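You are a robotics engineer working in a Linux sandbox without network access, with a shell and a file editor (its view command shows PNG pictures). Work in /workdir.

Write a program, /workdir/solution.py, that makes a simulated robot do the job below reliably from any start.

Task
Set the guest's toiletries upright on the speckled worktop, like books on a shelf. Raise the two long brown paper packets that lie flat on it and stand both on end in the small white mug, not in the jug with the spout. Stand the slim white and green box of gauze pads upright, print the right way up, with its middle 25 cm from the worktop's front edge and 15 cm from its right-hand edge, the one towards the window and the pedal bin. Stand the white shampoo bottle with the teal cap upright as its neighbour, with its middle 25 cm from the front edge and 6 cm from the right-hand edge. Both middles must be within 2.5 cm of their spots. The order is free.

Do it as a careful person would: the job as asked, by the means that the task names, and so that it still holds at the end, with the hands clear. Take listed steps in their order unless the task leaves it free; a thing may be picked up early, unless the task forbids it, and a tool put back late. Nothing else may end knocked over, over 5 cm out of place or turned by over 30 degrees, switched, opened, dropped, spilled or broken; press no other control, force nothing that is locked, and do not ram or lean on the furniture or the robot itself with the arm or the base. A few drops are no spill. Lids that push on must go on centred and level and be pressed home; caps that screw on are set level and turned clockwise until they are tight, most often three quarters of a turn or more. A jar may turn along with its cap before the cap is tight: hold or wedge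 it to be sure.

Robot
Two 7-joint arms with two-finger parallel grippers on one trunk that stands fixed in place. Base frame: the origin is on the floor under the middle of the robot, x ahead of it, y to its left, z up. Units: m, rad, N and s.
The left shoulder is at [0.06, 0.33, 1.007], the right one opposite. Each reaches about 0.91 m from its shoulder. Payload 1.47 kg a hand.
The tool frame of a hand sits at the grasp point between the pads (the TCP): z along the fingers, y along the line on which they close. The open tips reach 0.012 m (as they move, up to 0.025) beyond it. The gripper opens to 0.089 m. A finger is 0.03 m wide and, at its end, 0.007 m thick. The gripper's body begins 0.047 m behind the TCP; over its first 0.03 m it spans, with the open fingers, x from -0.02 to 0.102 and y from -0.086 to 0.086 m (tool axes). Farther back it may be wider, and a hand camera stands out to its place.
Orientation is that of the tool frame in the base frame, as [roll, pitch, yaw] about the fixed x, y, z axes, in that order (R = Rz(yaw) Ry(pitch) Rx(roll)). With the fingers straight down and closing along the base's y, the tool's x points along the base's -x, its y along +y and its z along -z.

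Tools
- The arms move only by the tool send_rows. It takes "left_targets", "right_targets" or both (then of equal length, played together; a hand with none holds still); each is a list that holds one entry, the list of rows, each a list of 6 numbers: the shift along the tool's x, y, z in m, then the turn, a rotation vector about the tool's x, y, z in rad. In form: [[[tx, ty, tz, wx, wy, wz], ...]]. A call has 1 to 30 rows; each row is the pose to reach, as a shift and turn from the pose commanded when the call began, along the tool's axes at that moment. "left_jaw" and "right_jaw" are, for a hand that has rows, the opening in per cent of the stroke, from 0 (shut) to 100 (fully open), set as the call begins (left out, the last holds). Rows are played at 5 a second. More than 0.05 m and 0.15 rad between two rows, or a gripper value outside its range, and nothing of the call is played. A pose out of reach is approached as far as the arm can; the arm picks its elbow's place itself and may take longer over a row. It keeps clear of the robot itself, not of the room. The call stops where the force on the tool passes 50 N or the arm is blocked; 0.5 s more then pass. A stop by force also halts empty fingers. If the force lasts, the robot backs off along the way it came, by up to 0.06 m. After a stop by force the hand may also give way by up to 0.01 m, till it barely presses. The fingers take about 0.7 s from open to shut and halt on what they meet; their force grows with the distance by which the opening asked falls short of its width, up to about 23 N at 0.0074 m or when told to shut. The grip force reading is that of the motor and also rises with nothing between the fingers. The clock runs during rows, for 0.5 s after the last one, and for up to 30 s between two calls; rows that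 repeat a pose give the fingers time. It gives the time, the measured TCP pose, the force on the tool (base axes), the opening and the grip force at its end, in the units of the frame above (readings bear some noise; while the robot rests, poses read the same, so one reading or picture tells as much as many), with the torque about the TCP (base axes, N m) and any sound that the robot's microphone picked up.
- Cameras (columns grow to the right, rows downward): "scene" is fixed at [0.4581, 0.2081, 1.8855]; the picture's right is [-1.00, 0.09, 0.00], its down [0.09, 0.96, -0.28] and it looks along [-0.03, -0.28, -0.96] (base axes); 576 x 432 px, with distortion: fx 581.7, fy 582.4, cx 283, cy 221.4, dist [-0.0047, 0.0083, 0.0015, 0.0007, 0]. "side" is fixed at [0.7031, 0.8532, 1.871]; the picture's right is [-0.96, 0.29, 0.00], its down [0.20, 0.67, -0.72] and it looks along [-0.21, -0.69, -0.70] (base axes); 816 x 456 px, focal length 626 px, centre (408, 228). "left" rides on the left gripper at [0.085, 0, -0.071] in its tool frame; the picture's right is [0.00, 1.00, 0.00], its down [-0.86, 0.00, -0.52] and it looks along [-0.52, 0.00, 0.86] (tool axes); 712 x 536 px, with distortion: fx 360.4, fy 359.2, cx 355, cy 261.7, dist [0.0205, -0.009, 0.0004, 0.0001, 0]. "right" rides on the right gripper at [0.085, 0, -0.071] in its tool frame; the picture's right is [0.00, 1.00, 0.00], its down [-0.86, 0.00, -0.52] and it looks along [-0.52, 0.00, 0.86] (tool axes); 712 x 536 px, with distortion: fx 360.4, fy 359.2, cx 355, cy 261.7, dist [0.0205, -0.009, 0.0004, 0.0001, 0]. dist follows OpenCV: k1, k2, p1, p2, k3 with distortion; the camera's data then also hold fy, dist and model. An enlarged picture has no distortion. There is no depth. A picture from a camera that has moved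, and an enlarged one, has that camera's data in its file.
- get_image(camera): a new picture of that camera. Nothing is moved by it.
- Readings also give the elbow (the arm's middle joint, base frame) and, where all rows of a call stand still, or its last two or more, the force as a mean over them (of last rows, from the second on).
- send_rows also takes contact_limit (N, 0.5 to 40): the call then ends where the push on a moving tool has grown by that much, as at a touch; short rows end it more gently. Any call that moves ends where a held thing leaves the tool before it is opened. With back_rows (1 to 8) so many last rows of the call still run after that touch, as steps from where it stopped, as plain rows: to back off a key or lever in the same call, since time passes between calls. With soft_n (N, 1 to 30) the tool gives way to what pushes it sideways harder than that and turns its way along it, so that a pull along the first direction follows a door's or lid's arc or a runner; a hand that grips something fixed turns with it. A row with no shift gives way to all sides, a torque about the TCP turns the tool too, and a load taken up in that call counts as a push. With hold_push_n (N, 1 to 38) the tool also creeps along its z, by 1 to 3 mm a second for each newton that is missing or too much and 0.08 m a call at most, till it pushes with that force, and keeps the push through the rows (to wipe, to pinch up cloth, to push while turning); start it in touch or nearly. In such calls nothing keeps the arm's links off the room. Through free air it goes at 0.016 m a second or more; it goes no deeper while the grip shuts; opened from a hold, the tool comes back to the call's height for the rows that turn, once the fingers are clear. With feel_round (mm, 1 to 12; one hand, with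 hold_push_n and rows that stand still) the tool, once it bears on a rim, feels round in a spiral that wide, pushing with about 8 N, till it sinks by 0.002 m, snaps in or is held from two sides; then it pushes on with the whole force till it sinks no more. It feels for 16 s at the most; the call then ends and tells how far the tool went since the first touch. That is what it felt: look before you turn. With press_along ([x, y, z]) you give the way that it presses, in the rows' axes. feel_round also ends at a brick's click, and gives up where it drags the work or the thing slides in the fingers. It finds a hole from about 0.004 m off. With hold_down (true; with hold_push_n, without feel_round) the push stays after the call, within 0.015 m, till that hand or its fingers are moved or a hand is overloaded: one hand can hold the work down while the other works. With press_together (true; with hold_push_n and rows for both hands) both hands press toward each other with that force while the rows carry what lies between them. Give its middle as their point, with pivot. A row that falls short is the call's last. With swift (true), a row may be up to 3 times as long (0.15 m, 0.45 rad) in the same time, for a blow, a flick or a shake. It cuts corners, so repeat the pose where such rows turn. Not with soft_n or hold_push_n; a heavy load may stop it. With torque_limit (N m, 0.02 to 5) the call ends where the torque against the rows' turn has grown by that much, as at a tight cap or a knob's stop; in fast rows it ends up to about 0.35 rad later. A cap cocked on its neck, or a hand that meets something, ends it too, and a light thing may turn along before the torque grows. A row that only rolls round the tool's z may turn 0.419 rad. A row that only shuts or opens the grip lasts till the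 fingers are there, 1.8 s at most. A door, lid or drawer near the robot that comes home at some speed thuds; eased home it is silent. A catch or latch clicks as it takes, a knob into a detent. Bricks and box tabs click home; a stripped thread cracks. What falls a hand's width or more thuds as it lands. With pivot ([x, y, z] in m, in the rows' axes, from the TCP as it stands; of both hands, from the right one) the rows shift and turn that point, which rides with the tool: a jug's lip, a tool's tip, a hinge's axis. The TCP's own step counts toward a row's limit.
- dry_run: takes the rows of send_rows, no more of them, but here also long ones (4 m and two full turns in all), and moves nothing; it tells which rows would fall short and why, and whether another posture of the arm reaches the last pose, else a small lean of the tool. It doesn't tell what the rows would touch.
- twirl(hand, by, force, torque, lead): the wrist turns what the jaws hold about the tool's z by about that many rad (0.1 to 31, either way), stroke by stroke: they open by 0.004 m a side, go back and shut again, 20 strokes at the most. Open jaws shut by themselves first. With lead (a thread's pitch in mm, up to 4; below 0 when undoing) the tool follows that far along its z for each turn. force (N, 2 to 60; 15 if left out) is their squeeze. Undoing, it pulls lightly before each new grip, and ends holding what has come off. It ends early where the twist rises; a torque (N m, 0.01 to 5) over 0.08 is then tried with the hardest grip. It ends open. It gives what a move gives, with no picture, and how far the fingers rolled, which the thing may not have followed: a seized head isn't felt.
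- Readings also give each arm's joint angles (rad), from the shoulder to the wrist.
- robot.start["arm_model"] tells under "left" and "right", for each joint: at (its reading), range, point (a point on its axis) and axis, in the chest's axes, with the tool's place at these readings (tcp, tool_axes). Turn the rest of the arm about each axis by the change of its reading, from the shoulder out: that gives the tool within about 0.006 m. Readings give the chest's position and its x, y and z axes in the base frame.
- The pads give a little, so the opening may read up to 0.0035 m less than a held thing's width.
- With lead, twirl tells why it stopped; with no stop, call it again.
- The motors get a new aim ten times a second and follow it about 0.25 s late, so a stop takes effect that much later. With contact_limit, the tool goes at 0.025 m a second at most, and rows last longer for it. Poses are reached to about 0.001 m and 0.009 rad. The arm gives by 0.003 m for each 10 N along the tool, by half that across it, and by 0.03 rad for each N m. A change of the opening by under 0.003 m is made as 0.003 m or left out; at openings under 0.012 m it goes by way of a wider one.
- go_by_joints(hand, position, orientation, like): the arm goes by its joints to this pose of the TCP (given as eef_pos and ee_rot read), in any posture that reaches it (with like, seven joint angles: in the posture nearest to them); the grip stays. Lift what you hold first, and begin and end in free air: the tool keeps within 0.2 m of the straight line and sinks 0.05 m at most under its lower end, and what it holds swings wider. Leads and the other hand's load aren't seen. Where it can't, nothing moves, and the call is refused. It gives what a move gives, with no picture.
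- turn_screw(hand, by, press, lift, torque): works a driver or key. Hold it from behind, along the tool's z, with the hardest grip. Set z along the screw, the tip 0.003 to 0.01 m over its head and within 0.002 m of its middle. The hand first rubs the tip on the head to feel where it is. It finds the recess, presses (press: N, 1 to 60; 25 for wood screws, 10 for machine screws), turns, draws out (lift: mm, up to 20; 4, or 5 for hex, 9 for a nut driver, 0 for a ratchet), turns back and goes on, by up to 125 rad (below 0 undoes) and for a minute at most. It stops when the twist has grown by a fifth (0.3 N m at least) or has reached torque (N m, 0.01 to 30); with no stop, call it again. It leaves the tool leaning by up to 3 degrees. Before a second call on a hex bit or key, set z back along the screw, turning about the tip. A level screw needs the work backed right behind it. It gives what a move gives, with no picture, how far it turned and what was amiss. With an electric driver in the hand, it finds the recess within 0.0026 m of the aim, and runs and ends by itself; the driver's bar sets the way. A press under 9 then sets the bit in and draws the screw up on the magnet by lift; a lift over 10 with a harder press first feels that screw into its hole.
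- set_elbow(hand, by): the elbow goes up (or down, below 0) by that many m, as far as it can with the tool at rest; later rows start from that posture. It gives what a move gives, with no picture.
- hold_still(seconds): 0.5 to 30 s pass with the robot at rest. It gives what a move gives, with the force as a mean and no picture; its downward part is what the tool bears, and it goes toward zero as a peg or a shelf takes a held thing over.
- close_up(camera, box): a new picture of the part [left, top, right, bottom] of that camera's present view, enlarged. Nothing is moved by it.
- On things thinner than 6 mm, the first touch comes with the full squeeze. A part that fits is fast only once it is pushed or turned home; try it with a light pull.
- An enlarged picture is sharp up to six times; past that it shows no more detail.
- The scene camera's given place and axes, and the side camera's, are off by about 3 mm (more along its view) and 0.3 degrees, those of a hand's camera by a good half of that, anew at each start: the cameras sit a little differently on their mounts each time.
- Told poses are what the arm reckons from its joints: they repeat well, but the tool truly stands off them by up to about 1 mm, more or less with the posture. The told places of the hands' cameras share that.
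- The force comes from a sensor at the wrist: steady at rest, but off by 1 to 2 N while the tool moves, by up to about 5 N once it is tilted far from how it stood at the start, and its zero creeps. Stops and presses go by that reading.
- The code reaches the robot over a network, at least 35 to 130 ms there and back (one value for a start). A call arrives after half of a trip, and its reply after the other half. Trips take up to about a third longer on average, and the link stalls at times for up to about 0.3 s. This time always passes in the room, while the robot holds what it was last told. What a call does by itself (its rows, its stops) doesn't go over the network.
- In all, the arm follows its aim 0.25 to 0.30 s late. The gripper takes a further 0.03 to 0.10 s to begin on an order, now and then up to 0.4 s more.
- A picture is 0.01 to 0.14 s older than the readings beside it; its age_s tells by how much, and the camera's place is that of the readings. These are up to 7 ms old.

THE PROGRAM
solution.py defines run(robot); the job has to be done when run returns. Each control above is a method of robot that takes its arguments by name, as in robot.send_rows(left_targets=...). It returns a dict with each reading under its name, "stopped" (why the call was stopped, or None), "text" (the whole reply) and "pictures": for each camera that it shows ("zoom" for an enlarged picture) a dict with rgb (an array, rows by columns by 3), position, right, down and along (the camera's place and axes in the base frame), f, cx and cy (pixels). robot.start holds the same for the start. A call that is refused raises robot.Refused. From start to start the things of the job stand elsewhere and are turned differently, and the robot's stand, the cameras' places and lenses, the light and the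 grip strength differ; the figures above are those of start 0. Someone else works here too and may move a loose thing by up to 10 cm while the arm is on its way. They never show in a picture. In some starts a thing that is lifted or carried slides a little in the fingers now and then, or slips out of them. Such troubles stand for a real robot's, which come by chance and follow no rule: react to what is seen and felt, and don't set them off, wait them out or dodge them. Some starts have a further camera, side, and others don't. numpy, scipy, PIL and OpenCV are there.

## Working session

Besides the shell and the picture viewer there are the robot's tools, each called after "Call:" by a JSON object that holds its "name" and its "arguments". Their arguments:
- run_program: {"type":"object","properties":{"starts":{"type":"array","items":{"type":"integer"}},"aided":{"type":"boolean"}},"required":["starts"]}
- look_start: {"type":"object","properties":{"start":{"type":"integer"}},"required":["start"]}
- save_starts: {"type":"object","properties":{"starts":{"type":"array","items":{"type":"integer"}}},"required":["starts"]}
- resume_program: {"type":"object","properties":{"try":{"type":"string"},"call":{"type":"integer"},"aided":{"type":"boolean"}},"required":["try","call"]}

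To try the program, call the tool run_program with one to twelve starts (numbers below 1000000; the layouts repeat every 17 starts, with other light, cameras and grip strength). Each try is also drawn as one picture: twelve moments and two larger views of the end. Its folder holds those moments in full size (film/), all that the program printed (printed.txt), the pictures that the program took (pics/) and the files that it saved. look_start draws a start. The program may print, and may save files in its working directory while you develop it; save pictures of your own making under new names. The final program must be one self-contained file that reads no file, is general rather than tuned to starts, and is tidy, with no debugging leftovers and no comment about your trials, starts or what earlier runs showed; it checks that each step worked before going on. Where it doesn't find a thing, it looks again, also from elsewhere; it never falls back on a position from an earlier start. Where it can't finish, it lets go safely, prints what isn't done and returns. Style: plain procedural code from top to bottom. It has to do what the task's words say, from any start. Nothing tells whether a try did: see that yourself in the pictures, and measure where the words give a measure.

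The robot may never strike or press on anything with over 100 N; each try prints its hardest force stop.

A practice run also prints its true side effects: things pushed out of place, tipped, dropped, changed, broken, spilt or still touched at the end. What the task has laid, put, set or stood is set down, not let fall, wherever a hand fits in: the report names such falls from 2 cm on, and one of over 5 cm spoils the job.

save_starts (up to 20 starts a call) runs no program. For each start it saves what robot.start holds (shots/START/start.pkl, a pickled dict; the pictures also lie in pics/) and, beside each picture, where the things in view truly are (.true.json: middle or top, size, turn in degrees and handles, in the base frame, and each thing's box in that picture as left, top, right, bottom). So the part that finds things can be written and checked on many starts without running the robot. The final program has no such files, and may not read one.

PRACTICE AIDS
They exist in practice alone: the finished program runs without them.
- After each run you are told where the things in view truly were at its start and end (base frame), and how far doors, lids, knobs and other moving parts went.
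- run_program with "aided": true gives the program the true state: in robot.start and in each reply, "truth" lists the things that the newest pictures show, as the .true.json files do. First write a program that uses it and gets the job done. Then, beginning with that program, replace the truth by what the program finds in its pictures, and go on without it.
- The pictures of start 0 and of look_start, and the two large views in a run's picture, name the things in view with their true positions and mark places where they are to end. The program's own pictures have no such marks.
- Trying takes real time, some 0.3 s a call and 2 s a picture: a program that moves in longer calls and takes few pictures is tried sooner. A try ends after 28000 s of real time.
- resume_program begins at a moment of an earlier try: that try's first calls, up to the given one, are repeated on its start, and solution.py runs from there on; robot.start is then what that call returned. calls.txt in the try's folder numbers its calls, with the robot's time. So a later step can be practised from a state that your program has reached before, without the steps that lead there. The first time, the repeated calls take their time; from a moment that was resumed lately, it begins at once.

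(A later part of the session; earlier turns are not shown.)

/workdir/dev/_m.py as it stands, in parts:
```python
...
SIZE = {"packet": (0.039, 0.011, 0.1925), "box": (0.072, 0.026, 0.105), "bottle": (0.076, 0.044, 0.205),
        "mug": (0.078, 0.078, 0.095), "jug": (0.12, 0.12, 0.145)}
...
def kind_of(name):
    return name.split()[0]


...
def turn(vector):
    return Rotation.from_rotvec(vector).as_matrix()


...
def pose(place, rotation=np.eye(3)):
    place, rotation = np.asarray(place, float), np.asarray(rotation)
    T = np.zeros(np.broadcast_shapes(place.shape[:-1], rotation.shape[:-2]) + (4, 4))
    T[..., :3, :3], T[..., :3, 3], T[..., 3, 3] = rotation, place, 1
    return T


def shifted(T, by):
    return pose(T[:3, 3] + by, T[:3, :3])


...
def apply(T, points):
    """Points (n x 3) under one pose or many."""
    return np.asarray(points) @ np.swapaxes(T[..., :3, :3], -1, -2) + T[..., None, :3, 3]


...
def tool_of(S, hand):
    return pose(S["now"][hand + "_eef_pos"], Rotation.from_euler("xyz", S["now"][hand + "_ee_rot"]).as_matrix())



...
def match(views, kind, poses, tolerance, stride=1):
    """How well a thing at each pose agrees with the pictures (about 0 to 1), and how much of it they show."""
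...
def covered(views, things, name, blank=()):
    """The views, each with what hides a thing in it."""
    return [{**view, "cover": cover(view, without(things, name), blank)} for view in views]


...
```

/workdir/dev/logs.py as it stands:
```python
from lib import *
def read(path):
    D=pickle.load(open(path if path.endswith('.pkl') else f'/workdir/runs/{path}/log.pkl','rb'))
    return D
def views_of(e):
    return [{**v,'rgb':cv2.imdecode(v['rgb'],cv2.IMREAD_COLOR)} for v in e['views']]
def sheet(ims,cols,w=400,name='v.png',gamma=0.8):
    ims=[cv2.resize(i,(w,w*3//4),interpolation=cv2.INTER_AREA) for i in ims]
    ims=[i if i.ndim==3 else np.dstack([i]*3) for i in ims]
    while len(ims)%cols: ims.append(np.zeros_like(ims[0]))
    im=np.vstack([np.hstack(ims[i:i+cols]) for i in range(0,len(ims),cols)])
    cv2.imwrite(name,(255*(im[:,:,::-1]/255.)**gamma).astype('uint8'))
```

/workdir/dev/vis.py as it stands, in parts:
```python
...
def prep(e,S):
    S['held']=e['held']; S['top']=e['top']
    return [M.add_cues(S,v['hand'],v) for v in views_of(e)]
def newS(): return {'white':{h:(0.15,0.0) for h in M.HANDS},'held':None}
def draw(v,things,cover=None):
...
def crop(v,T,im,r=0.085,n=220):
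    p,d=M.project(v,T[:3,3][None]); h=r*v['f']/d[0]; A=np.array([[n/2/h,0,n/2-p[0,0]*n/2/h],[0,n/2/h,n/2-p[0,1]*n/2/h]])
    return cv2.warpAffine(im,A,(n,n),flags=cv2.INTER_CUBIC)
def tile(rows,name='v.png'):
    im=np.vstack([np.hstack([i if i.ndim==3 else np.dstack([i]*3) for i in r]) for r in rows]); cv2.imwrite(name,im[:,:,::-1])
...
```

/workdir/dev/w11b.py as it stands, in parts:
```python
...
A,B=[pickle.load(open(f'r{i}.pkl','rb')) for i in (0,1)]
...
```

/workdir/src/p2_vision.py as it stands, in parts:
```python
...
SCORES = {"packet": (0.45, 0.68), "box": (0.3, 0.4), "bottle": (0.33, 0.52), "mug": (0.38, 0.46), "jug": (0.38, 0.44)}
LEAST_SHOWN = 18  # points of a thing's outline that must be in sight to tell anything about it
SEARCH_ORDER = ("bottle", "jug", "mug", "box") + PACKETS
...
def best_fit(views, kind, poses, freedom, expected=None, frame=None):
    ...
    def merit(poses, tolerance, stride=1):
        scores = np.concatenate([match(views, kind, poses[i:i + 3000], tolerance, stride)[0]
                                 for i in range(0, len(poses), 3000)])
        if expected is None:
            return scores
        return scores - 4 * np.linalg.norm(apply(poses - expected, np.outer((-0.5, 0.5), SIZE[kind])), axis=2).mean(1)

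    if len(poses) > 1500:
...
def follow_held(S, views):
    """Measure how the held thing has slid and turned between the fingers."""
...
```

```bash
cd /workdir; cat src/p3_plan.py
```

```text
# ---------------------------------------------------------------- planning

# By kind and whether it stands: tilts of the gripper from upright (degrees; above 0 the camera is on its upper
# side), places of the grip along the thing, and how far the TCP stays short of its axis. The best come first.
GRIPS = {
    ("packet", False): ((45, 35, 25, -35, -20, 10, 0), (0.025, 0.04, 0.055, 0.075), (0,)),
    ("packet", True): ((45, -45, 60, -60, 25, -25), (0.06, 0.04, 0.075), (0,)),
    ("box", True): ((0, 20, -20, 40), (0.028,), (0, 0.012)),
    ("box", False): ((45, 35, 25, -45, -25, 0), (0.01, 0.025, -0.025), (0,)),
    ("bottle", True): ((60, -45, 70, -55, 50), (0.02, 0.028), (0.013,)),
    ("bottle", False): ((35, 45, 20, -35, -20, 0), (-0.01, 0.01, -0.04), (0,)),
}
# Where a packet's foot goes, from the mug's axis, and its lean in degrees; above 0 is away from the hand.
FEET = ((0.0235, 1.5), (-0.0235, -1.5), (-0.02, 8), (0, 10))
PLAY = {"packet": 0.013, "box": 0.016, "bottle": 0.02}  # between each open finger and the thing
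FREE_HEIGHT = 0.24                                       # over the worktop, above all that stands on it
NEAT = 0.7                                               # places that cost more are a last resort
HALF_TURNS = [pose((0, 0, 0), np.diag(signs)) for signs in ((1, 1, 1), (-1, -1, 1), (1, -1, -1), (-1, 1, -1))]


def other_hand(hand):
    return HANDS[1 - HANDS.index(hand)]


def solids_of(S, names):
    return [(S["things"][name], solid) for name in names for solid in SOLIDS[kind_of(name)]]


def worktop(S):
    return [(S["top"], solid) for solid in FURNITURE]


def obstacles(S, *but):
    """All that must not be touched, bar the worktop itself and the things named."""
    return ([(S["top"], solid) for solid in KEEP_OUT] + [(np.eye(4), solid) for solid in STAND]
            + solids_of(S, [name for name in S["things"] if name not in but]))


def arm_gap(S, hand, trail, solids):
    """Least distance of an arm, along a trail of joint angles, to the solids and to the robot itself."""
    arm, other, palm = S["arm"][hand], robot_spheres(S, other_hand(hand)), hand_spheres(STROKE)[::2]
    centres, moving, upper = arm_centres(arm, trail), arm["link"] > 0, arm["link"] < 4
    palms = apply(tool_at(arm, trail), palm[:, :3])
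    whole, radii = np.concatenate([centres, palms], 1), np.r_[arm["radii"], palm[:, 3]]
    to_other = (cdist(whole.reshape(-1, 3), other[:, :3]) - other[:, 3]).min(1).reshape(len(trail), -1) - radii
    to_own = (np.linalg.norm(palms[:, :, None] - centres[:, None, upper], axis=-1) - arm["radii"][upper]).min(2)
    return min(gaps(centres[:, moving], arm["radii"][moving], solids).min(), to_other.min() - 0.02,
               (to_own - palm[:, 3]).min())


def arm_trail(S, hand, joints, path, *held):
    """The joint angles along a path, or None if the arm cannot follow it or comes too near to something."""
    trail = follow(S["arm"][hand], joints, path)
    if trail is None or arm_gap(S, hand, trail[::-2], obstacles(S, *held) + worktop(S)) < 0.02:
        return None
    return trail


def free_gap(S, hand, corners):
    """Least distance of arm and hand to the room and to the space over the worktop, on a way by the joints."""
    trail = np.concatenate([np.linspace(a, b, int(np.abs(b - a).max() / 0.08) + 2)
                            for a, b in zip(corners, corners[1:])])
    solids = obstacles(S) + [(S["top"], (-0.01, 0.55, -0.01, 1.0, -0.8, FREE_HEIGHT - 0.03, 0))]
    return min(arm_gap(S, hand, trail, solids),
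               gap_along(tool_at(S["arm"][hand], trail), hand_spheres(STROKE)[::2], solids))


def route(S, hand, goal):
    """Joint angles to pass on a clear way from the present posture to another, or None."""
    begin, dice = joints_of(S, hand), np.random.default_rng(0)
    wanted = min(0.035, max(free_gap(S, hand, [goal, goal]), 0.02) - 0.002, free_gap(S, hand, [begin, begin]) - 0.002)
    if free_gap(S, hand, [begin, goal]) > wanted:
        return [goal]
    for spread in np.linspace(0.1, 0.6, 60):
        via = np.clip((begin + goal) / 2 + spread * dice.normal(size=7), *S["arm"][hand]["limits"].T)
        if free_gap(S, hand, [via, via]) > wanted and free_gap(S, hand, [begin, via, goal]) > wanted:
            return [via, goal]
    return None


def strain(S, hand, tool):
    """A rough cost of a tool pose: low where the hand points away from the shoulder at an easy distance."""
    reach = tool[..., :3, 3] - 0.2 * tool[..., :3, 2] - S["arm"][hand]["points"][0]
    away = np.sum(unit(reach[..., :2]) * tool[..., :2, 2], -1)
    distance = np.linalg.norm(reach, axis=-1)
    return 0.3 * np.maximum(0.3 - away, 0) + np.maximum(-away, 0) + 8 * np.maximum(np.abs(distance - 0.45) - 0.1, 0)


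def grasps(S, name):
    """Ways to take a thing as it rests, each with its cost, the thing's pose, the TCP's pose on it and the width."""
    kind = kind_of(name)
    for T in [S["things"][name] @ flip for flip in HALF_TURNS[:4 if kind == "packet" else 1]]:
        stands = abs(T[2, 2]) > 0.7
        if T[2, 2] < -0.7 or (kind == "packet" and T[2, 1] > 0.7):
            continue
        across = 0 if abs(T[2, 1]) > 0.7 or (kind == "packet" and stands) else 1
        width = SIZE[kind][across]
        tilts, offsets, shorts = GRIPS[kind, stands]
        for sign, tilt, offset, short in itertools.product((1, -1), tilts, offsets, shorts):
            closing, angle = sign * T[:3, across], np.radians(tilt)
            down = unit(closing * closing[2] - Z)
            forward = down * np.cos(angle) + np.cross(closing, down) * np.sin(angle)
            if forward @ T[:3, 2] > 0.01 and kind == "packet":
                continue
            point = T[:3, 3] + offset * T[:3, 2]
            lowest = point[2] + tip_reach(width) * forward[2] - 0.015 * abs(np.sin(angle)) - 0.02 * abs(closing[2])
            back = max(short, (lowest - S["top"][2, 3] - 0.001) / forward[2])
            tool = pose(point - back * forward, axes(forward, np.cross(closing, forward)))
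            cost = 0.15 * tilts.index(tilt) + 0.25 * offsets.index(offset) + 0.15 * shorts.index(short)
            yield {"cost": cost, "thing": T, "on": np.linalg.inv(T) @ tool, "width": width, "stands": stands}


def open_width(name, grasp):
    return min(grasp["width"] + 2 * PLAY[kind_of(name)], STROKE)


def way_out(S, tool, backwards):
    """Three poses: one above all things, one just clear of the thing at the tool, and the tool's own."""
    near = shifted(tool, -0.07 * tool[:3, 2] if backwards else 0.06 * Z)
    palm = hand_spheres(STROKE)
    lowest = (apply(near, palm[:, :3])[:, 2] - palm[:, 3]).min()
    return [shifted(near, max(S["top"][2, 3] + FREE_HEIGHT - lowest, 0.01) * Z), near, tool]


def hand_fits(S, name, thing, path, opening, margin):
    """Whether the open hand keeps clear on a path to or from a thing, which only the fingers may come close to."""
    own = [(thing, solid) for solid in SOLIDS[kind_of(name)]]
    return (gap_along(path, hand_spheres(opening), obstacles(S, name)) > margin
            and gap_along(path, palm_spheres(opening), own) > 0.002
            and gap_along(path[[0, -1]], palm_spheres(opening), worktop(S)) > 0.006)


def in_mug(S, name):
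    """Whether a packet stands on end in the mug: it passes through the opening and reaches well down."""
    if name not in S["things"] or "mug" not in S["things"]:
        return False
    T = np.linalg.inv(S["things"]["mug"]) @ S["things"][name]
    if abs(T[2, 2]) < 0.7:
        return False
    at_rim = T[:3, 3] + (SIZE["mug"][2] / 2 - T[2, 3]) / T[2, 2] * T[:3, 2]
    return np.hypot(*at_rim[:2]) < MUG_BORE + 0.005 and T[2, 3] - half_height(name, T) < 0


def spot_of(S, name):
    return apply(S["top"], [(*SPOTS[name], SIZE[name][2] / 2)])[0]


def is_done(S, name):
    if name in PACKETS or name not in S["things"]:
        return in_mug(S, name)
    return S["things"][name][2, 2] > 0.99 and np.linalg.norm(S["things"][name][:3, 3] - spot_of(S, name)) < 0.018


def final_places(S, name):
    """Poses in which a thing is where it belongs, each with a cost."""
    if name in SPOTS:
        shifts = [np.zeros(3)] + list(0.013 * heading(np.arange(6) * np.pi / 3))
        return [(40 * np.linalg.norm(shift) + 1.5 * abs(np.sin(yaw)),
                 pose(spot_of(S, name) + shift, S["top"][:3, :3] @ turn(yaw * Z)))
                for shift in shifts for yaw in np.arange(12) * np.pi / 6]
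    if "mug" not in S["things"]:
        return []
    floor = mug_floor(S["things"]["mug"])
    inside = [S["things"][other] for other in PACKETS if other != name and in_mug(S, other)]
    first = np.arctan2(inside[0][1, 0], inside[0][0, 0]) if inside else 0
    feet, places = FEET if inside else FEET[:1], []
    for yaw, (rank, (foot, lean)) in itertools.product(first + np.arange(24) * np.pi / 12, enumerate(feet)):
        facing = turn(yaw * Z)
        leaning = facing @ turn(-np.radians(lean) * X)
        places.append((0.5 * max(rank - 1, 0) + 0.4 * (1 - facing[0, 1]),
                       pose(floor + foot * facing[:, 1] + SIZE["packet"][2] / 2 * leaning[:, 2], leaning)))
    return places


def spare_places(S, name):
    """Poses in which a thing is clear of all others and their spots, each with a cost.

    It rests there as it does now. A lying thing is easiest to raise when its top points at the robot.
    """
    spots = [(pose(spot_of(S, other)), SOLIDS[other][0]) for other in SPOTS if other != name]
    solids, body, places = obstacles(S, name) + spots, thing_spheres(name), []
    rest = max((RESTS[way] for way in WAYS_TO_REST[kind_of(name)] if way in RESTS),
               key=lambda rotation: abs(rotation[2] @ S["things"][name][2, :3]))
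    for u, v, yaw in grid(np.arange(0.06, 0.39, 0.04), np.arange(0.06, 0.44, 0.04), np.arange(8) * np.pi / 4):
        T = S["top"] @ pose((u, v, half_height(name, pose(Z, rest))), turn(yaw * Z) @ rest)
        room = gap_along(T, body, solids)
        if room > 0.015 and local(S["top"], apply(T, body[:, :3]))[:, :2].min() > 0.03:
            places.append((2 * T[0, 2] - 30 * min(room, 0.08), T))
    return sorted(places, key=lambda place: place[0])[:80]


def into_mug(name, place):
    return name in PACKETS and place[2, 2] > 0.7


def over(S, name, place):
    """The shift from a place to where a thing is brought before it is lowered. A packet enters near the mug's axis."""
    if not into_mug(name, place):
        return 0.03 * Z
    foot = place[:3, 3] - SIZE["packet"][2] / 2 * place[:3, 2]
    return 0.115 * Z + 0.85 * (mug_floor(S["things"]["mug"]) - foot)


def place_fits(S, name, place, margin):
    """Whether a thing can be lowered into a place. Deep in the mug, a packet pushes the other's foot aside."""
    path = pose(place[:3, 3] + np.linspace(0, 1, 6)[:, None] * over(S, name, place), place[:3, :3])
    body = thing_spheres(name)
    if not into_mug(name, place):
        return gap_along(path, body, obstacles(S, name)) > margin
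    points = apply(path, body[:, :3])
    room = gaps(points, body[:, 3], obstacles(S, name, "mug"))
    return room[points[..., 2] > mug_floor(S["things"]["mug"])[2] + 0.06].min() > (margin - 0.007) / 2


def carry_paths(S, name, thing, place, on, long_way):
    """Paths of the TCP that bring a held thing over a place, the lowest and straightest first."""
    floor = S["top"][2, 3]
    above = shifted(place, over(S, name, place))
    sideways = unit(np.cross(Z, place[:3, 3] - thing[:3, 3]))
    for lift, bow in itertools.product((0.03, 0.08, 0.14, 0.24), (0, 0.07, -0.07, 0.14, -0.14)):
        begin, end = (at_height(T, max(T[2, 3], floor + lift + half_height(name, T))) @ on for T in (thing, above))
        across = line(begin, end, long_way=long_way)
        across[:, :3, 3] += bow * np.sin(np.linspace(0, np.pi, len(across) + 1)[1:, None]) * sideways
        yield np.concatenate([line(thing @ on, begin), across, line(end, above @ on)])


def carry_fits(S, name, path, on, width, margin):
    """Whether the hand and what it holds keep clear on a path, and the thing stays over the worktop."""
    things, body, solids = path @ np.linalg.inv(on), thing_spheres(name), obstacles(S, name)
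    over_top = local(S["top"], things[:, :3, 3])[:, :2]
    if np.any(over_top < np.minimum(over_top[0] - 0.005, 0.05)):
        return False
    plan_view, palm = apply(things, body[:, :3])[..., :2], hand_spheres(width)
    travel = np.linalg.norm(plan_view - plan_view[0], axis=-1).max(1)
    for poses, spheres, near in ((things, body, worktop(S)), (things, body, solids), (path, palm, solids)):
        room = gaps(apply(poses, spheres[:, :3]), spheres[:, 3], near).min(1)
        if np.any(room < np.minimum(margin + 0.005, room[0] - 0.003 + 0.2 * travel)):
            return False
    return True


def plan_put(S, hand, name, grasp, thing, joints, place, margin, effort):
    """A path that carries a held thing over a place, if the arm can also set it down there and withdraw."""
    down = way_out(S, place @ grasp["on"], True)[::-1]
    for long_way in (False, True) if apart(thing, place)[1] > 1.5 else (False,):
        paths = (path for path in carry_paths(S, name, thing, place, grasp["on"], long_way)
                 if carry_fits(S, name, path, grasp["on"], grasp["width"], margin))
        for path in itertools.islice(paths, effort):
            if arm_trail(S, hand, joints, np.concatenate([path, through([path[-1]] + down)]), name) is not None:
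                return path
    return None


def release_fits(S, name, grasp, place, margin):
    """Whether the hand has room to lower a thing into a place, open and withdraw."""
    tool = place @ grasp["on"]
    lowering = through([shifted(tool, over(S, name, place)), tool])
    return (gap_along(lowering, hand_spheres(grasp["width"]), obstacles(S, name)) > margin / 2
            and hand_fits(S, name, place, through(way_out(S, tool, True), 0.015), open_width(name, grasp), margin / 2))


def put_costs(S, hand, grasp, thing, places):
    poses = np.array([place for _, place in places])
    spin = Rotation.from_matrix(thing[:3, :3].T @ poses[:, :3, :3]).magnitude()
    return np.array([cost for cost, _ in places]) + 0.15 * spin + strain(S, hand, poses @ grasp["on"])


def plan_move(S, name, places, margin):
    """The cheapest way found to bring a thing to one of the places, or None."""
    places = [(cost, place) for cost, place in places if place_fits(S, name, place, margin)]
    options = []
    for grasp in grasps(S, name) if places else ():
        corners = way_out(S, grasp["thing"] @ grasp["on"], grasp["stands"])
        if hand_fits(S, name, grasp["thing"], through(corners, 0.015), open_width(name, grasp), margin):
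            options += [(grasp["cost"] + strain(S, hand, corners[-1])
                         + put_costs(S, hand, grasp, grasp["thing"], places).min(), hand, grasp, corners)
                        for hand in HANDS]
    for _, hand, grasp, corners in sorted(options, key=lambda option: option[0])[:40]:
        for hover in postures(S["arm"][hand], corners[0]):
            trail = arm_trail(S, hand, hover, through(corners))
            if trail is None or free_gap(S, hand, [hover, hover]) < 0.02:
                continue
            put = choose_place(S, hand, name, grasp, grasp["thing"], trail[-1], places, margin, 1)
            way = put and route(S, hand, hover)
            if way:
                return {"name": name, "hand": hand, "grasp": grasp, "route": way, "place": put[0], "spare": False}
    return None


def choose_place(S, hand, name, grasp, thing, joints, places, margin, effort):
    """The cheapest of the places that a held thing can be brought to and the path to it, or None."""
    ranked = (places[i][1] for i in np.argsort(put_costs(S, hand, grasp, thing, places)))
    for place in itertools.islice((T for T in ranked if release_fits(S, name, grasp, T, margin)), 3 * effort):
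        path = plan_put(S, hand, name, grasp, thing, joints, place, margin, effort)
        if path is not None:
            return place, path
    return None


def direct_move(S, names):
    """A move that brings one of the things to where it belongs, by a neat and roomy way if there is one."""
    for (margin, dearest), name in itertools.product(((0.012, NEAT), (0.012, np.inf), (0.004, np.inf)), names):
        plan = plan_move(S, name, [place for place in final_places(S, name) if place[0] < dearest], margin)
        if plan:
            return plan
    return None


def spare_move(S, stuck):
    """A move that puts aside one of the things that are stuck, or something near them or their places."""
    ends = [T[:3, 3] for name in stuck for _, place in final_places(S, name)[:1] for T in (S["things"][name], place)]
    distances = {name: cdist([T[:3, 3]], ends).min() for name, T in S["things"].items()
                 if ends and name in TO_DO and name not in S["aside"] and not in_mug(S, name)}
    for name, margin in itertools.product(sorted(distances, key=distances.get), (0.012, 0.004, 0.001)):
        plan = distances[name] < 0.2 and plan_move(S, name, spare_places(S, name), margin)
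        if plan:
            return {**plan, "spare": True}
    return None


def next_move(S):
    """The next move towards the end, or None. What has been put aside is fetched back last."""
    waiting = sorted((name for name in TO_DO if name in S["things"] and not is_done(S, name)), key=S["tries"].get)
    groups = [[name for name in waiting if name not in S["aside"]]] + [[name] for name in S["aside"] if name in waiting]
    for names in groups:
        plan = direct_move(S, names) or spare_move(S, names)
        if plan:
            return plan
    return None


# By hand: where its camera stands and what it looks at (worktop frame), and the heading of the picture's top.
# The first is the hand's post, from which it watches while the other works.
VIEWPOINTS = {
    "left": [((0.03, 0.7, 0.55), (0.22, 0.2, 0.09), -68), ((0.12, 0.4, 0.55), (0.23, 0.33, 0), 0),
             ((0.25, 0.45, 0.5), (0.2, 0.25, 0), -60), ((-0.02, 0.3, 0.48), (0.2, 0.3, 0), 0)],
    "right": [((0.08, -0.13, 0.5), (0.23, 0.25, 0.13), 58), ((0.13, 0.05, 0.52), (0.23, 0.15, 0), 0),
              ((0.25, 0.0, 0.48), (0.2, 0.2, 0), 45), ((0.05, 0.12, 0.46), (0.2, 0.15, 0), 0)],
}


def viewpoint_postures(S, hand, index):
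    """Postures for a viewpoint, the roomiest and nearest first. The target shows above the open fingers."""
    eye, target, top = VIEWPOINTS[hand][index]
    rotation = axes(np.subtract(target, eye), heading(np.radians(top))) @ turn(np.radians(18) * Y)
    tool = S["top"] @ pose(eye - rotation @ CAMERA_PLACE, rotation)
    return sorted(postures(S["arm"][hand], tool),
                  key=lambda joints: abs(joints[2]) - 30 * min(free_gap(S, hand, [joints, joints]), 0.06))
```

```bash
cd /workdir/dev; cat build.py; cat hook.py; cat w11.py; cat w11b.py; cat t8.py
```

```text
import sys,os
W='/workdir/'
def text(parts): return ''.join(open(W+'src/'+p).read() for p in parts if os.path.exists(W+'src/'+p))
PARTS=['p1_base.py','p2_vision.py','p3_plan.py','p4_act.py']
def module(parts=PARTS):
    import types
    open(W+'dev/_m.py','w').write(text(parts))
    sys.path.insert(0,W+'dev'); import _m; return _m
if __name__=='__main__':
    extra=''.join('\n\n'+open(W+'dev/'+a).read() for a in sys.argv[1:])
    open(W+'solution.py','w').write(text(PARTS)+extra)
# ---- development hook
import pickle as _pk, time as _tm
np.set_printoptions(precision=3, suppress=True, linewidth=200)
_LOG = []; _TR = {}; _LINES = []; _D = {}
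_NAMES = {'comb packet': 'packet 1', 'dental kit packet': 'packet 2', 'mug': 'mug', 'box of gauze pads': 'box', 'shampoo bottle': 'bottle', 'white jug': 'jug'}
def _say(*a): _LINES.append(' '.join(str(x) for x in a))
class _Spy:
    def __init__(self, r): self.r = r; self.start = r.start; self.Refused = r.Refused; self.n = 0; self.note(r.start)
    def note(self, out):
        for t in out.get('truth') or []:
            if t['name'] in _NAMES and t['centre'][2] < 1.3: _TR[t['name']] = t
        _D['truth'] = out.get('truth')
    def __getattr__(self, k):
        def f(**kw):
            self.n += 1
            try: out = getattr(self.r, k)(**kw)
            except self.Refused as e:
                _say('  REFUSED', k, e); raise
            self.note(out)
            if out.get('stopped'): _say('  stop', self.n, k, out['stopped'][:75], '|', [out[h + '_eef_pos'] for h in HANDS if h + '_targets' in kw or kw.get('hand') == h])
            if k == 'go_by_joints':
                e = np.abs(np.array(out[kw['hand'] + '_joint angles']) - kw['like']).max()
                if e > 0.2: _say('  joints off', kw['hand'], np.array(kw['like']), out[kw['hand'] + '_joint angles'])
            return out
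        return f
_take_view = take_view
def take_view(S, hand):
    v = _take_view(S, hand); v['hand'] = hand; v['truth'] = _D['truth']; v['call'] = S['robot'].n
    return v
def _record(S, views, search):
    import copy
    e = {'views': [{k: (cv2.imencode('.png', x)[1] if k == 'rgb' else x) for k, x in v.items() if k in ('pose', 'f', 'centre', 'size', 'rgb', 'robot', 'hand', 'truth', 'call')} for v in views],
         'search': search, 'things': copy.deepcopy(S['things']), 'held': S['held'], 'top': S['top'].copy(), 'truth': copy.deepcopy(_TR),
         'now': {k: v for k, v in S['now'].items() if k not in ('pictures', 'text', 'truth', 'arm_model')}}
    _LOG.append(e); return e
def _true_pose(n, t):
    c = np.array(t['centre'], float); R = turn(np.radians(t['yaw']) * Z)
    if n.startswith('packet'): R = R @ turn(-np.pi / 2 * X)
    if n == 'mug': c = c - 0.019 * R[:, 0]
    if n == 'jug': c = c - 0.0205 * R[:, 0]
    if n == 'bottle': c = c + 0.005 * Z
    return pose(c, R)
_next_move = next_move
def next_move(S):
    t = _tm.process_time(); p = _next_move(S)
    if p:
        g = p['grasp']; a = g['thing'] @ g['on']; e = p['place'] @ g['on']
        az = lambda T: np.degrees(np.arctan2(T[1, 2], T[0, 2])); tl = lambda T: np.degrees(np.arccos(-T[2, 2])) * (1 if T[2, 0] >= 0 else -1)
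        _say(f"PLAN call {S['robot'].n} {p['name']}:{p['hand']} az{az(a):.0f}/{tl(a):.0f}->{az(e):.0f}/{tl(e):.0f} spare={p['spare']} {_tm.process_time()-t:.0f}s")
    else: _say('PLAN none')
    _D.setdefault('plans', []).append((p['name'] + ('*' if p['spare'] else '')) if p else 'none')
    return p
_take = take
def take(S, plan):
    r = _take(S, plan); h = plan['hand']; _say(' take', r, S['now'][h + '_opening'], S['now'][h + '_grasp_force'], 'call', S['robot'].n)
    if not r: _D['plans'][-1] += '(x)'
    return r
_set_down = set_down
def set_down(S, hand, tool):
    r = _set_down(S, hand, tool); _say(' set_down', r, 'dz %.4f' % (tool_of(S, hand)[2, 3] - tool[2, 3]), 'F', S['now'][hand + '_wrist_force'], 'open', S['now'][hand + '_opening'], 'call', S['robot'].n); return r
_stands_well = stands_well
def stands_well(S, name, place, slack):
    r = _stands_well(S, name, place, slack); T = S['things'][name]
    if not r: _D['plans'][-1] += '(again)'
    _say(' stands_well', r, 'bottom %.4f' % (T[2, 3] - half_height(name, T) - 0.77), 'off', np.round(apart(T, place), 3)); return r
def _report(S, e, tag):
    import copy; e['after'] = copy.deepcopy(S['things']); out = []
    for n in THINGS:
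        if n not in S['things']: out.append(n + ':NONE'); continue
        T = S['things'][n]; f = S['fits'].get(n); held = bool(S['held']) and S['held'][0] == n; x = ''
        if n in e['things'] and not e['search'] and apart(T, e['things'][n])[0] > 0.008: x += ' MOVED%.0f' % (1000 * apart(T, e['things'][n])[0])
        c = [np.linalg.norm(_true_pose(m, _TR[k])[:3, 3] - T[:3, 3]) * 1000 for k, m in _NAMES.items() if k in _TR and kind_of(m) == kind_of(n)]
        if c and (min(c) > 6 or held): x += ' err%.0f' % min(c)
        if e['search'] and (T[2, 2] < 0.99 if n not in PACKETS else abs(T[2, 1]) < 0.99): x += ' lean%.0f' % np.degrees(np.arccos(min(1, abs(T[2, 2])))) + ('in' if n in PACKETS and in_mug(S, n) else '')
        if f and (f['score'] < SCORES[kind_of(n)][1] or x): x += ' (%.2f,%d)' % (f['score'], f['shown'])
        if x: out.append(('H:' if held else '') + n + x)
    _say('  ', tag, len(_LOG) - 1, 'call', S['robot'].n, ' | '.join(out))
_FITS = []
_best_fit = best_fit
def best_fit(*a, **k):
    r = _best_fit(*a, **k); _FITS.append(r); return r
_search = search
def search(S, views, name, others):
    r = _search(S, views, name, others); S.setdefault('fits', {})[name] = {'shown': 0, **r}; return r
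_follow_held = follow_held
def follow_held(S, views):
    _FITS.clear(); _follow_held(S, views); S['fits'][S['held'][0]] = _FITS[0]
_follow_resting = follow_resting
def follow_resting(S, views, name, T):
    _FITS.clear(); r = _follow_resting(S, views, name, T)
    if _FITS: S['fits'][name] = _FITS[0]
    return r
_find_things = find_things
def find_things(S, views):
    e = _record(S, views, True); S['fits'] = {}; _find_things(S, views); _report(S, e, 'S%d' % len(views))
    if len(views) > 4: _D.setdefault('plans', []).append('<more views>')
_follow_things = follow_things
def follow_things(S, views):
    e = _record(S, views, False); S['fits'] = {}; g = _follow_things(S, views); _report(S, e, 'w' + (' GONE ' + str(g) if g else ''))
    if g: _D['plans'][-1] += '(gone %s)' % g[0]
    return g
_holds = holds
def holds(S, hand, name, width):
    r = _holds(S, hand, name, width)
    if not r: _say(' not held', name, S['now'][hand + '_opening']); _D['plans'][-1] += '(lost)'
    return r
_run = run
def run(robot):
    spy = _Spy(robot); t = _tm.process_time()
    try: _run(spy)
    finally:
        _pk.dump({'log': _LOG, 'start': {k: v for k, v in robot.start.items() if k != 'pictures'}}, open('log.pkl', 'wb'))
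        open('notes.txt', 'w').write('\n'.join(_LINES) + '\n')
        end = _LOG[-1].get('after', {})
        print(_D.get('plans'), 'cpu %.0f' % (_tm.process_time() - t), 'looks', len(_LOG), 'leans', [int(np.degrees(np.arccos(min(1, abs(end[n][2, 2]))))) for n in PACKETS if n in end])
from vis import *
import collections
res=collections.defaultdict(list); rng=np.random.default_rng(0)
for r in sorted(glob.glob('/workdir/runs/01[46]_start*/log.pkl'))[int(sys.argv[1])::2]:
    L=read(r)['log']; S=newS(); prep(L[0],S)
    for i,e in enumerate(L[:-1]):
        if not e['held']: continue
        n,h=e['held']; A=e['after'][n]; V=prep(e,S); S['now']=e['now']; tool=M.tool_of(S,h)
        stage='lift' if not L[i-1]['held'] else 'down' if not L[i+1]['held'] else 'over'
        for slide in (0,0.015,0.03,0.05):
            if n in M.PACKETS and stage=='lift': P=tool@M.pose((0,0,0),M.turn(slide*8*M.Y))@np.linalg.inv(tool)@A
            else: P=M.shifted(A,slide*A[:3,2])
            S['things']={**e['things'],n:P}; M.follow_held(S,V); B=S['things'][n]
            foot=lambda T:T[:3,3]-M.SIZE[M.kind_of(n)][2]/2*T[:3,2]
            res[(M.kind_of(n),stage,slide)].append(1000*np.linalg.norm(foot(B)-foot(A)))
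pickle.dump(dict(res),open(f'r{sys.argv[1]}.pkl','wb'))
import pickle,numpy as np
A,B=[pickle.load(open(f'r{i}.pkl','rb')) for i in (0,1)]
for k in sorted({k[:2] for k in A}):
    print(k,len(A[k+(0,)]+B[k+(0,)]),' | '.join('%g: med %.0f max %.0f n>10 %d'%(s*1000,np.median(v),v.max(),(v>10).sum()) for s in (0,0.015,0.03,0.05) for v in [np.array(A[k+(s,)]+B[k+(s,)])]))
import build; M=build.module()
from world import *
import time,sys,collections
np.set_printoptions(precision=2,suppress=True,linewidth=200)
def to_posts(S):
    for h in M.HANDS: set_joints(M,S,h,M.viewpoint_postures(S,h,0)[0])
def desc(S,p):
    g=p['grasp']; t=g['thing']@g['on']; e=p['place']@g['on']
    az=lambda T: np.degrees(np.arctan2(T[1,2],T[0,2])); tl=lambda T: np.degrees(np.arccos(-T[2,2]))*(1 if T[2,0]>=0 else -1)
    return f"{p['name']}:{p['hand'][0]} c{g['cost']:.1f} az{az(t):.0f}/{tl(t):.0f}->{az(e):.0f}/{tl(e):.0f}"
def solve(S,meddle=None):
    S['tries']=dict.fromkeys(M.TO_DO,0); S['aside']=[]; out=[]
    for k in range(13):
        if all(M.is_done(S,n) for n in('box','bottle')+M.PACKETS): return True,out
        t=time.time(); p=M.next_move(S)
        if not p: out.append('NONE %.0fs'%(time.time()-t)); return False,out
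        if meddle and meddle(S,p,k): S['tries'][p['name']]+=1; out.append(p['name']+' MOVED:'); continue
        S['things'][p['name']]=p['place']; S['tries'][p['name']]+=1
        if p['spare']: S['aside'].append(p['name'])
        out.append(desc(S,p)+('' if M.is_done(S,p['name']) else ' PARK')+' %.0fs'%(time.time()-t))
    return False,out
if __name__=='__main__':
  for s in map(int,sys.argv[1:]):
    S=state(M,s)
    for i in (1,0):
        for h in M.HANDS:
            q=M.viewpoint_postures(S,h,i)[0]; r=M.route(S,h,q)
            if r is None or len(r)>1: print('route',h,i,r and len(r))
            set_joints(M,S,h,q)
    ok,out=solve(S); print(s,ok,' | '.join(out),flush=True)
```

```bash
cd /workdir/dev; cat vis.py; cat > w12.py <<'EOF'
# score profile of a held packet along its length
from vis import *
import collections
np.set_printoptions(precision=2,suppress=True,linewidth=220)
sh=np.array([-0.05,-0.04,-0.03,-0.02,-0.01,-0.005,0,0.005,0.01,0.02,0.03,0.04,0.05])
for r in sorted(glob.glob('/workdir/runs/016_start*/log.pkl'))[:4]:
    L=read(r)['log']; S=newS(); prep(L[0],S)
    for i,e in enumerate(L[:-1]):
        if not e['held'] or e['held'][0] not in M.PACKETS: continue
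        n,h=e['held']; A=e['after'][n]; V=prep(e,S); S['now']=e['now']
        stage='lift' if not L[i-1]['held'] else 'down' if not L[i+1]['held'] else 'over'
        P=np.array([M.shifted(A,s*A[:3,2]) for s in sh])
        C=M.covered(V,e['after'],n)
        sc,shown=M.match(C,'packet',P,0.002)
        print(r.split('/')[3],i,stage,sc,shown[[0,6,-1]].round())
EOF
export OMP_NUM_THREADS=1 OPENBLAS_NUM_THREADS=1; python w12.py
```

```text
import build; M=build.module()
from logs import *
import glob,time,sys
np.set_printoptions(precision=3,suppress=True,linewidth=200)
def prep(e,S):
    S['held']=e['held']; S['top']=e['top']
    return [M.add_cues(S,v['hand'],v) for v in views_of(e)]
def newS(): return {'white':{h:(0.15,0.0) for h in M.HANDS},'held':None}
def draw(v,things,cover=None):
    im=v['rgb'].copy()
    for n,T in things.items():
        vv=M.covered([v],things,n)[0]; E,C=M.LOOKS[M.kind_of(n)]
        sf=np.linalg.inv(v['pose'])@T[None]; eye=M.local(T,v['pose'][:3,3])
        one=((eye-E[:,:3])*E[:,6:9]).sum(1)>0; oth=((eye-E[:,:3])*E[:,9:12]).sum(1)>0
        _,pt,px,_=M.visible(vv,sf,E[:,:3],((one^oth)|(one&(E[:,12]>0)))[None])
        for p in px: cv2.circle(im,tuple(np.rint(p).astype(int)),1,(255,0,0),-1)
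    if cover: 
        c=M.cover(v,{},()); im[(c<9)&(cv2.dilate(c,np.ones((3,3)))>=9)]=(255,255,0)
    return im
def err(n,A,B):
    k=M.kind_of(n); F=M.HALF_TURNS[:{'packet':4,'box':2,'bottle':2}.get(k,1)]
    return 1000*np.linalg.norm(A[:3,3]-B[:3,3]),np.degrees(min(M.apart(A@f,B)[1] for f in F))
RUNS=['007_start0','007_start5']+[f'008_start{s}' for s in (18,20,21,26,27,28,29,31)]
NAMES={'comb packet': 'packet 1', 'dental kit packet': 'packet 2', 'mug': 'mug', 'box of gauze pads': 'box', 'shampoo bottle': 'bottle', 'white jug': 'jug'}
def true_pose(n,t):
    c=np.array(t['centre'],float); R=M.turn(np.radians(t['yaw'])*M.Z)
    if n.startswith('packet'): R=R@M.turn(-np.pi/2*M.X)
    if n=='mug': c=c-0.019*R[:,0]
    if n=='jug': c=c-0.0205*R[:,0]
    if n=='bottle': c=c+0.005*M.Z
    return M.pose(c,R)
def truths(L):
    cur={}; out=[]
    for e in L:
        for v in e['views']:
            for t in v['truth'] or []:
                if t['name'] in NAMES and t['centre'][2]>0.6 and t['centre'][2]<1.3: cur[NAMES[t['name']]]=t
        out.append(dict(cur))
    return out
def crop(v,T,im,r=0.085,n=220):
    p,d=M.project(v,T[:3,3][None]); h=r*v['f']/d[0]; A=np.array([[n/2/h,0,n/2-p[0,0]*n/2/h],[0,n/2/h,n/2-p[0,1]*n/2/h]])
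    return cv2.warpAffine(im,A,(n,n),flags=cv2.INTER_CUBIC)
def tile(rows,name='v.png'):
    im=np.vstack([np.hstack([i if i.ndim==3 else np.dstack([i]*3) for i in r]) for r in rows]); cv2.imwrite(name,im[:,:,::-1])
u8=lambda a:(np.clip(a,0,1)*255).astype('uint8')
016_start69 11 lift [0.6  0.61 0.6  0.65 0.67 0.74 0.78 0.68 0.68 0.66 0.64 0.62 0.58] [52. 56. 49.]
016_start69 12 over [0.54 0.57 0.6  0.65 0.67 0.7  0.74 0.68 0.68 0.65 0.65 0.64 0.64] [49. 59. 56.]
016_start69 13 down [0.51 0.52 0.59 0.61 0.63 0.63 0.7  0.67 0.66 0.65 0.64 0.64 0.63] [28. 40. 49.]
016_start69 18 lift [0.56 0.58 0.62 0.63 0.64 0.67 0.75 0.65 0.61 0.63 0.59 0.57 0.54] [59. 62. 53.]
016_start69 19 over [0.58 0.59 0.58 0.62 0.64 0.64 0.68 0.66 0.64 0.62 0.6  0.6  0.58] [50. 64. 56.]
016_start69 20 down [0.38 0.44 0.46 0.48 0.55 0.59 0.66 0.55 0.53 0.58 0.56 0.55 0.58] [21. 32. 38.]
016_start71 18 lift [0.6  0.56 0.54 0.58 0.62 0.64 0.74 0.66 0.65 0.61 0.53 0.49 0.5 ] [50. 58. 57.]
016_start71 23 lift [0.62 0.63 0.64 0.7  0.7  0.71 0.81 0.73 0.7  0.68 0.62 0.61 0.62] [58. 63. 46.]
016_start71 24 over [0.55 0.56 0.57 0.6  0.63 0.68 0.75 0.67 0.69 0.67 0.63 0.61 0.61] [51. 61. 45.]
016_start71 25 down [0.5  0.54 0.56 0.56 0.56 0.59 0.69 0.6  0.6  0.6  0.52 0.5  0.5 ] [22. 36. 41.]
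016_start71 30 lift [0.58 0.6  0.61 0.66 0.67 0.69 0.75 0.72 0.66 0.63 0.6  0.57 0.56] [55. 58. 49.]
016_start71 31 over [0.61 0.58 0.61 0.65 0.68 0.69 0.77 0.72 0.69 0.66 0.65 0.64 0.62] [47. 59. 56.]
016_start71 32 down [0.34 0.33 0.43 0.54 0.55 0.55 0.65 0.61 0.58 0.56 0.59 0.6  0.58] [23. 30. 37.]
016_start79 22 lift [0.41 0.42 0.45 0.46 0.53 0.53 0.61 0.52 0.54 0.49 0.4  0.4  0.4 ] [46. 45. 57.]
016_start79 23 over [0.46 0.49 0.5  0.53 0.57 0.59 0.65 0.56 0.56 0.55 0.47 0.46 0.47] [44. 50. 57.]
016_start79 24 down [0.44 0.48 0.53 0.53 0.58 0.57 0.62 0.59 0.53 0.51 0.49 0.43 0.43] [25. 34. 48.]
016_start79 29 lift [0.54 0.59 0.58 0.6  0.65 0.7  0.73 0.67 0.66 0.64 0.62 0.57 0.54] [53. 52. 58.]
016_start79 30 over [0.56 0.56 0.59 0.62 0.65 0.64 0.68 0.63 0.64 0.62 0.59 0.55 0.51] [47. 55. 68.]
016_start79 31 down [0.33 0.42 0.52 0.52 0.57 0.55 0.59 0.56 0.52 0.52 0.49 0.48 0.51] [26. 38. 52.]
016_start80 11 lift [0.58 0.56 0.58 0.58 0.61 0.67 0.75 0.62 0.66 0.58 0.53 0.48 0.47] [52. 57. 52.]
016_start80 12 over [0.49 0.46 0.51 0.57 0.62 0.62 0.72 0.64 0.66 0.59 0.56 0.55 0.6 ] [50. 55. 43.]
016_start80 13 down [0.41 0.45 0.46 0.51 0.54 0.57 0.67 0.54 0.55 0.55 0.52 0.56 0.55] [24. 38. 44.]
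016_start80 18 lift [0.55 0.57 0.6  0.65 0.68 0.68 0.77 0.73 0.69 0.63 0.64 0.55 0.53] [54. 55. 55.]
016_start80 19 over [0.57 0.6  0.6  0.65 0.68 0.65 0.7  0.65 0.67 0.61 0.62 0.6  0.59] [51. 54. 50.]
016_start80 20 down [0.35 0.44 0.45 0.51 0.54 0.54 0.62 0.48 0.59 0.55 0.55 0.49 0.55] [22. 30. 42.]
```

```bash
cd /workdir; cp -r src src_bak_0840; python - <<'EOF'
p='src/p2_vision.py'; s=open(p).read()
old="""        return scores - 4 * np.linalg.norm(apply(poses - expected, np.outer((-0.5, 0.5), SIZE[kind])), axis=2).mean(1)
"""
new="""        off = np.linalg.norm(apply(poses - expected, np.outer((-0.5, 0.5), SIZE[kind])), axis=2).mean(1)
        return scores - np.minimum(4 * off, PEN[0] + PEN[1] * off)
"""
assert old in s
s=s.replace(old,new).replace("LEAST_SHOWN = 18","PEN = [0.02, 0.5]\nLEAST_SHOWN = 18",1)
open(p,'w').write(s)
EOF
cd dev; cat > w11.py <<'EOF'
from vis import *
import collections
res=collections.defaultdict(list); rng=np.random.default_rng(0)
if len(sys.argv)>2: M.PEN[:]=map(float,sys.argv[2:4])
for r in sorted(glob.glob('/workdir/runs/01[46]_start*/log.pkl'))[int(sys.argv[1])::2]:
    L=read(r)['log']; S=newS(); prep(L[0],S)
    for i,e in enumerate(L[:-1]):
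        if not e['held']: continue
        n,h=e['held']; A=e['after'][n]; V=prep(e,S); S['now']=e['now']; tool=M.tool_of(S,h)
        stage='lift' if not L[i-1]['held'] else 'down' if not L[i+1]['held'] else 'over'
        for slide in (0,0.015,0.03,0.05):
            if n in M.PACKETS and stage=='lift': P=tool@M.pose((0,0,0),M.turn(slide*8*M.Y))@np.linalg.inv(tool)@A
            else: P=M.shifted(A,slide*A[:3,2])
            S['things']={**e['things'],n:P}; M.follow_held(S,V); B=S['things'][n]
            foot=lambda T:T[:3,3]-M.SIZE[M.kind_of(n)][2]/2*T[:3,2]
            res[(M.kind_of(n),stage,slide)].append(1000*np.linalg.norm(foot(B)-foot(A)))
            if slide==0 and res[(M.kind_of(n),stage,slide)][-1]>6: print(r,i,n,stage,res[(M.kind_of(n),stage,slide)][-1])
pickle.dump(dict(res),open(f'r{sys.argv[1]}.pkl','wb'))
EOF
export OMP_NUM_THREADS=1 OPENBLAS_NUM_THREADS=1; time (python w11.py 0 0.02 0.5 & (sleep 2; python w11.py 1 0.02 0.5); wait); python w11b.py
```

```text
/workdir/runs/016_start84/log.pkl 30 packet 1 over 33.55358763618078
/workdir/runs/014_start55/log.pkl 19 packet 2 over 48.04959368428844
/workdir/runs/016_start88/log.pkl 25 packet 2 lift 13.80382073460986
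('bottle', 'down') 12 0: med 0 max 0 n>10 0 | 15: med 2 max 5 n>10 0 | 30: med 1 max 3 n>10 0 | 50: med 1 max 7 n>10 0
('bottle', 'lift') 12 0: med 0 max 0 n>10 0 | 15: med 4 max 15 n>10 4 | 30: med 5 max 30 n>10 3 | 50: med 5 max 50 n>10 3
('bottle', 'over') 12 0: med 0 max 0 n>10 0 | 15: med 1 max 3 n>10 0 | 30: med 1 max 4 n>10 0 | 50: med 1 max 3 n>10 0
('box', 'down') 12 0: med 0 max 1 n>10 0 | 15: med 1 max 2 n>10 0 | 30: med 1 max 2 n>10 0 | 50: med 1 max 12 n>10 1
('box', 'lift') 12 0: med 0 max 1 n>10 0 | 15: med 2 max 4 n>10 0 | 30: med 1 max 3 n>10 0 | 50: med 1 max 3 n>10 0
('box', 'over') 19 0: med 0 max 1 n>10 0 | 15: med 1 max 3 n>10 0 | 30: med 1 max 4 n>10 0 | 50: med 1 max 4 n>10 0
('packet', 'down') 24 0: med 0 max 2 n>10 0 | 15: med 4 max 50 n>10 6 | 30: med 5 max 81 n>10 9 | 50: med 38 max 86 n>10 17
('packet', 'lift') 27 0: med 0 max 14 n>10 1 | 15: med 1 max 24 n>10 1 | 30: med 2 max 57 n>10 2 | 50: med 1 max 13 n>10 1
('packet', 'over') 24 0: med 0 max 48 n>10 2 | 15: med 2 max 51 n>10 6 | 30: med 2 max 50 n>10 5 | 50: med 6 max 88 n>10 11
real	1m2.743s
user	1m55.041s
sys	0m0.972s
```

```bash
cd /workdir/dev; cat > w13.py <<'EOF'
from vis import *
np.set_printoptions(precision=3,suppress=True,linewidth=220)
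rows=[]
for a in sys.argv[1:]:
    r,i=a.split(':'); i=int(i)
    L=read(f'/workdir/runs/{r}/log.pkl')['log']; S=newS(); prep(L[0],S); e=L[i]
    n,h=e['held']; A=e['after'][n]; V=prep(e,S); S['now']=e['now']
    S['things']={**e['things'],n:A}; M.follow_held(S,V); B=S['things'][n]
    print(a,'A',A[:3,3],'B',B[:3,3],[(t['name'],t['centre']) for t in V[-1]['truth'] if 'packet' in t['name']])
    C=M.covered(V,e['after'],n); print(M.match(C,'packet',np.array([A,B]),0.002))
    rows.append([crop(v,A,draw(v,{**e['after'],n:T}),0.16,360) for v in V[:2] for T in (A,B)])
tile(rows)
EOF
export OMP_NUM_THREADS=1 OPENBLAS_NUM_THREADS=1; python w13.py 016_start84:30 014_start55:19 016_start88:25
```

```text
016_start84:30 A [0.645 0.066 0.996] B [0.665 0.062 0.995] [('dental kit packet', [0.646, 0.068, 0.991]), ('comb packet', [0.679, 0.06, 0.872])]
(array([0.682, 0.702]), array([55.773, 48.297]))
014_start55:19 A [0.683 0.023 0.988] B [0.708 0.028 0.988] [('dental kit packet', [0.72, 0.04, 0.873]), ('comb packet', [0.686, 0.022, 0.983])]
(array([0.675, 0.714]), array([57.48 , 48.077]))
016_start88:25 A [0.522 0.051 0.799] B [0.522 0.057 0.79 ] [('dental kit packet', [0.713, 0.106, 0.874]), ('comb packet', [0.523, 0.05, 0.804])]
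(array([0.7  , 0.747]), array([64.023, 64.369]))
```

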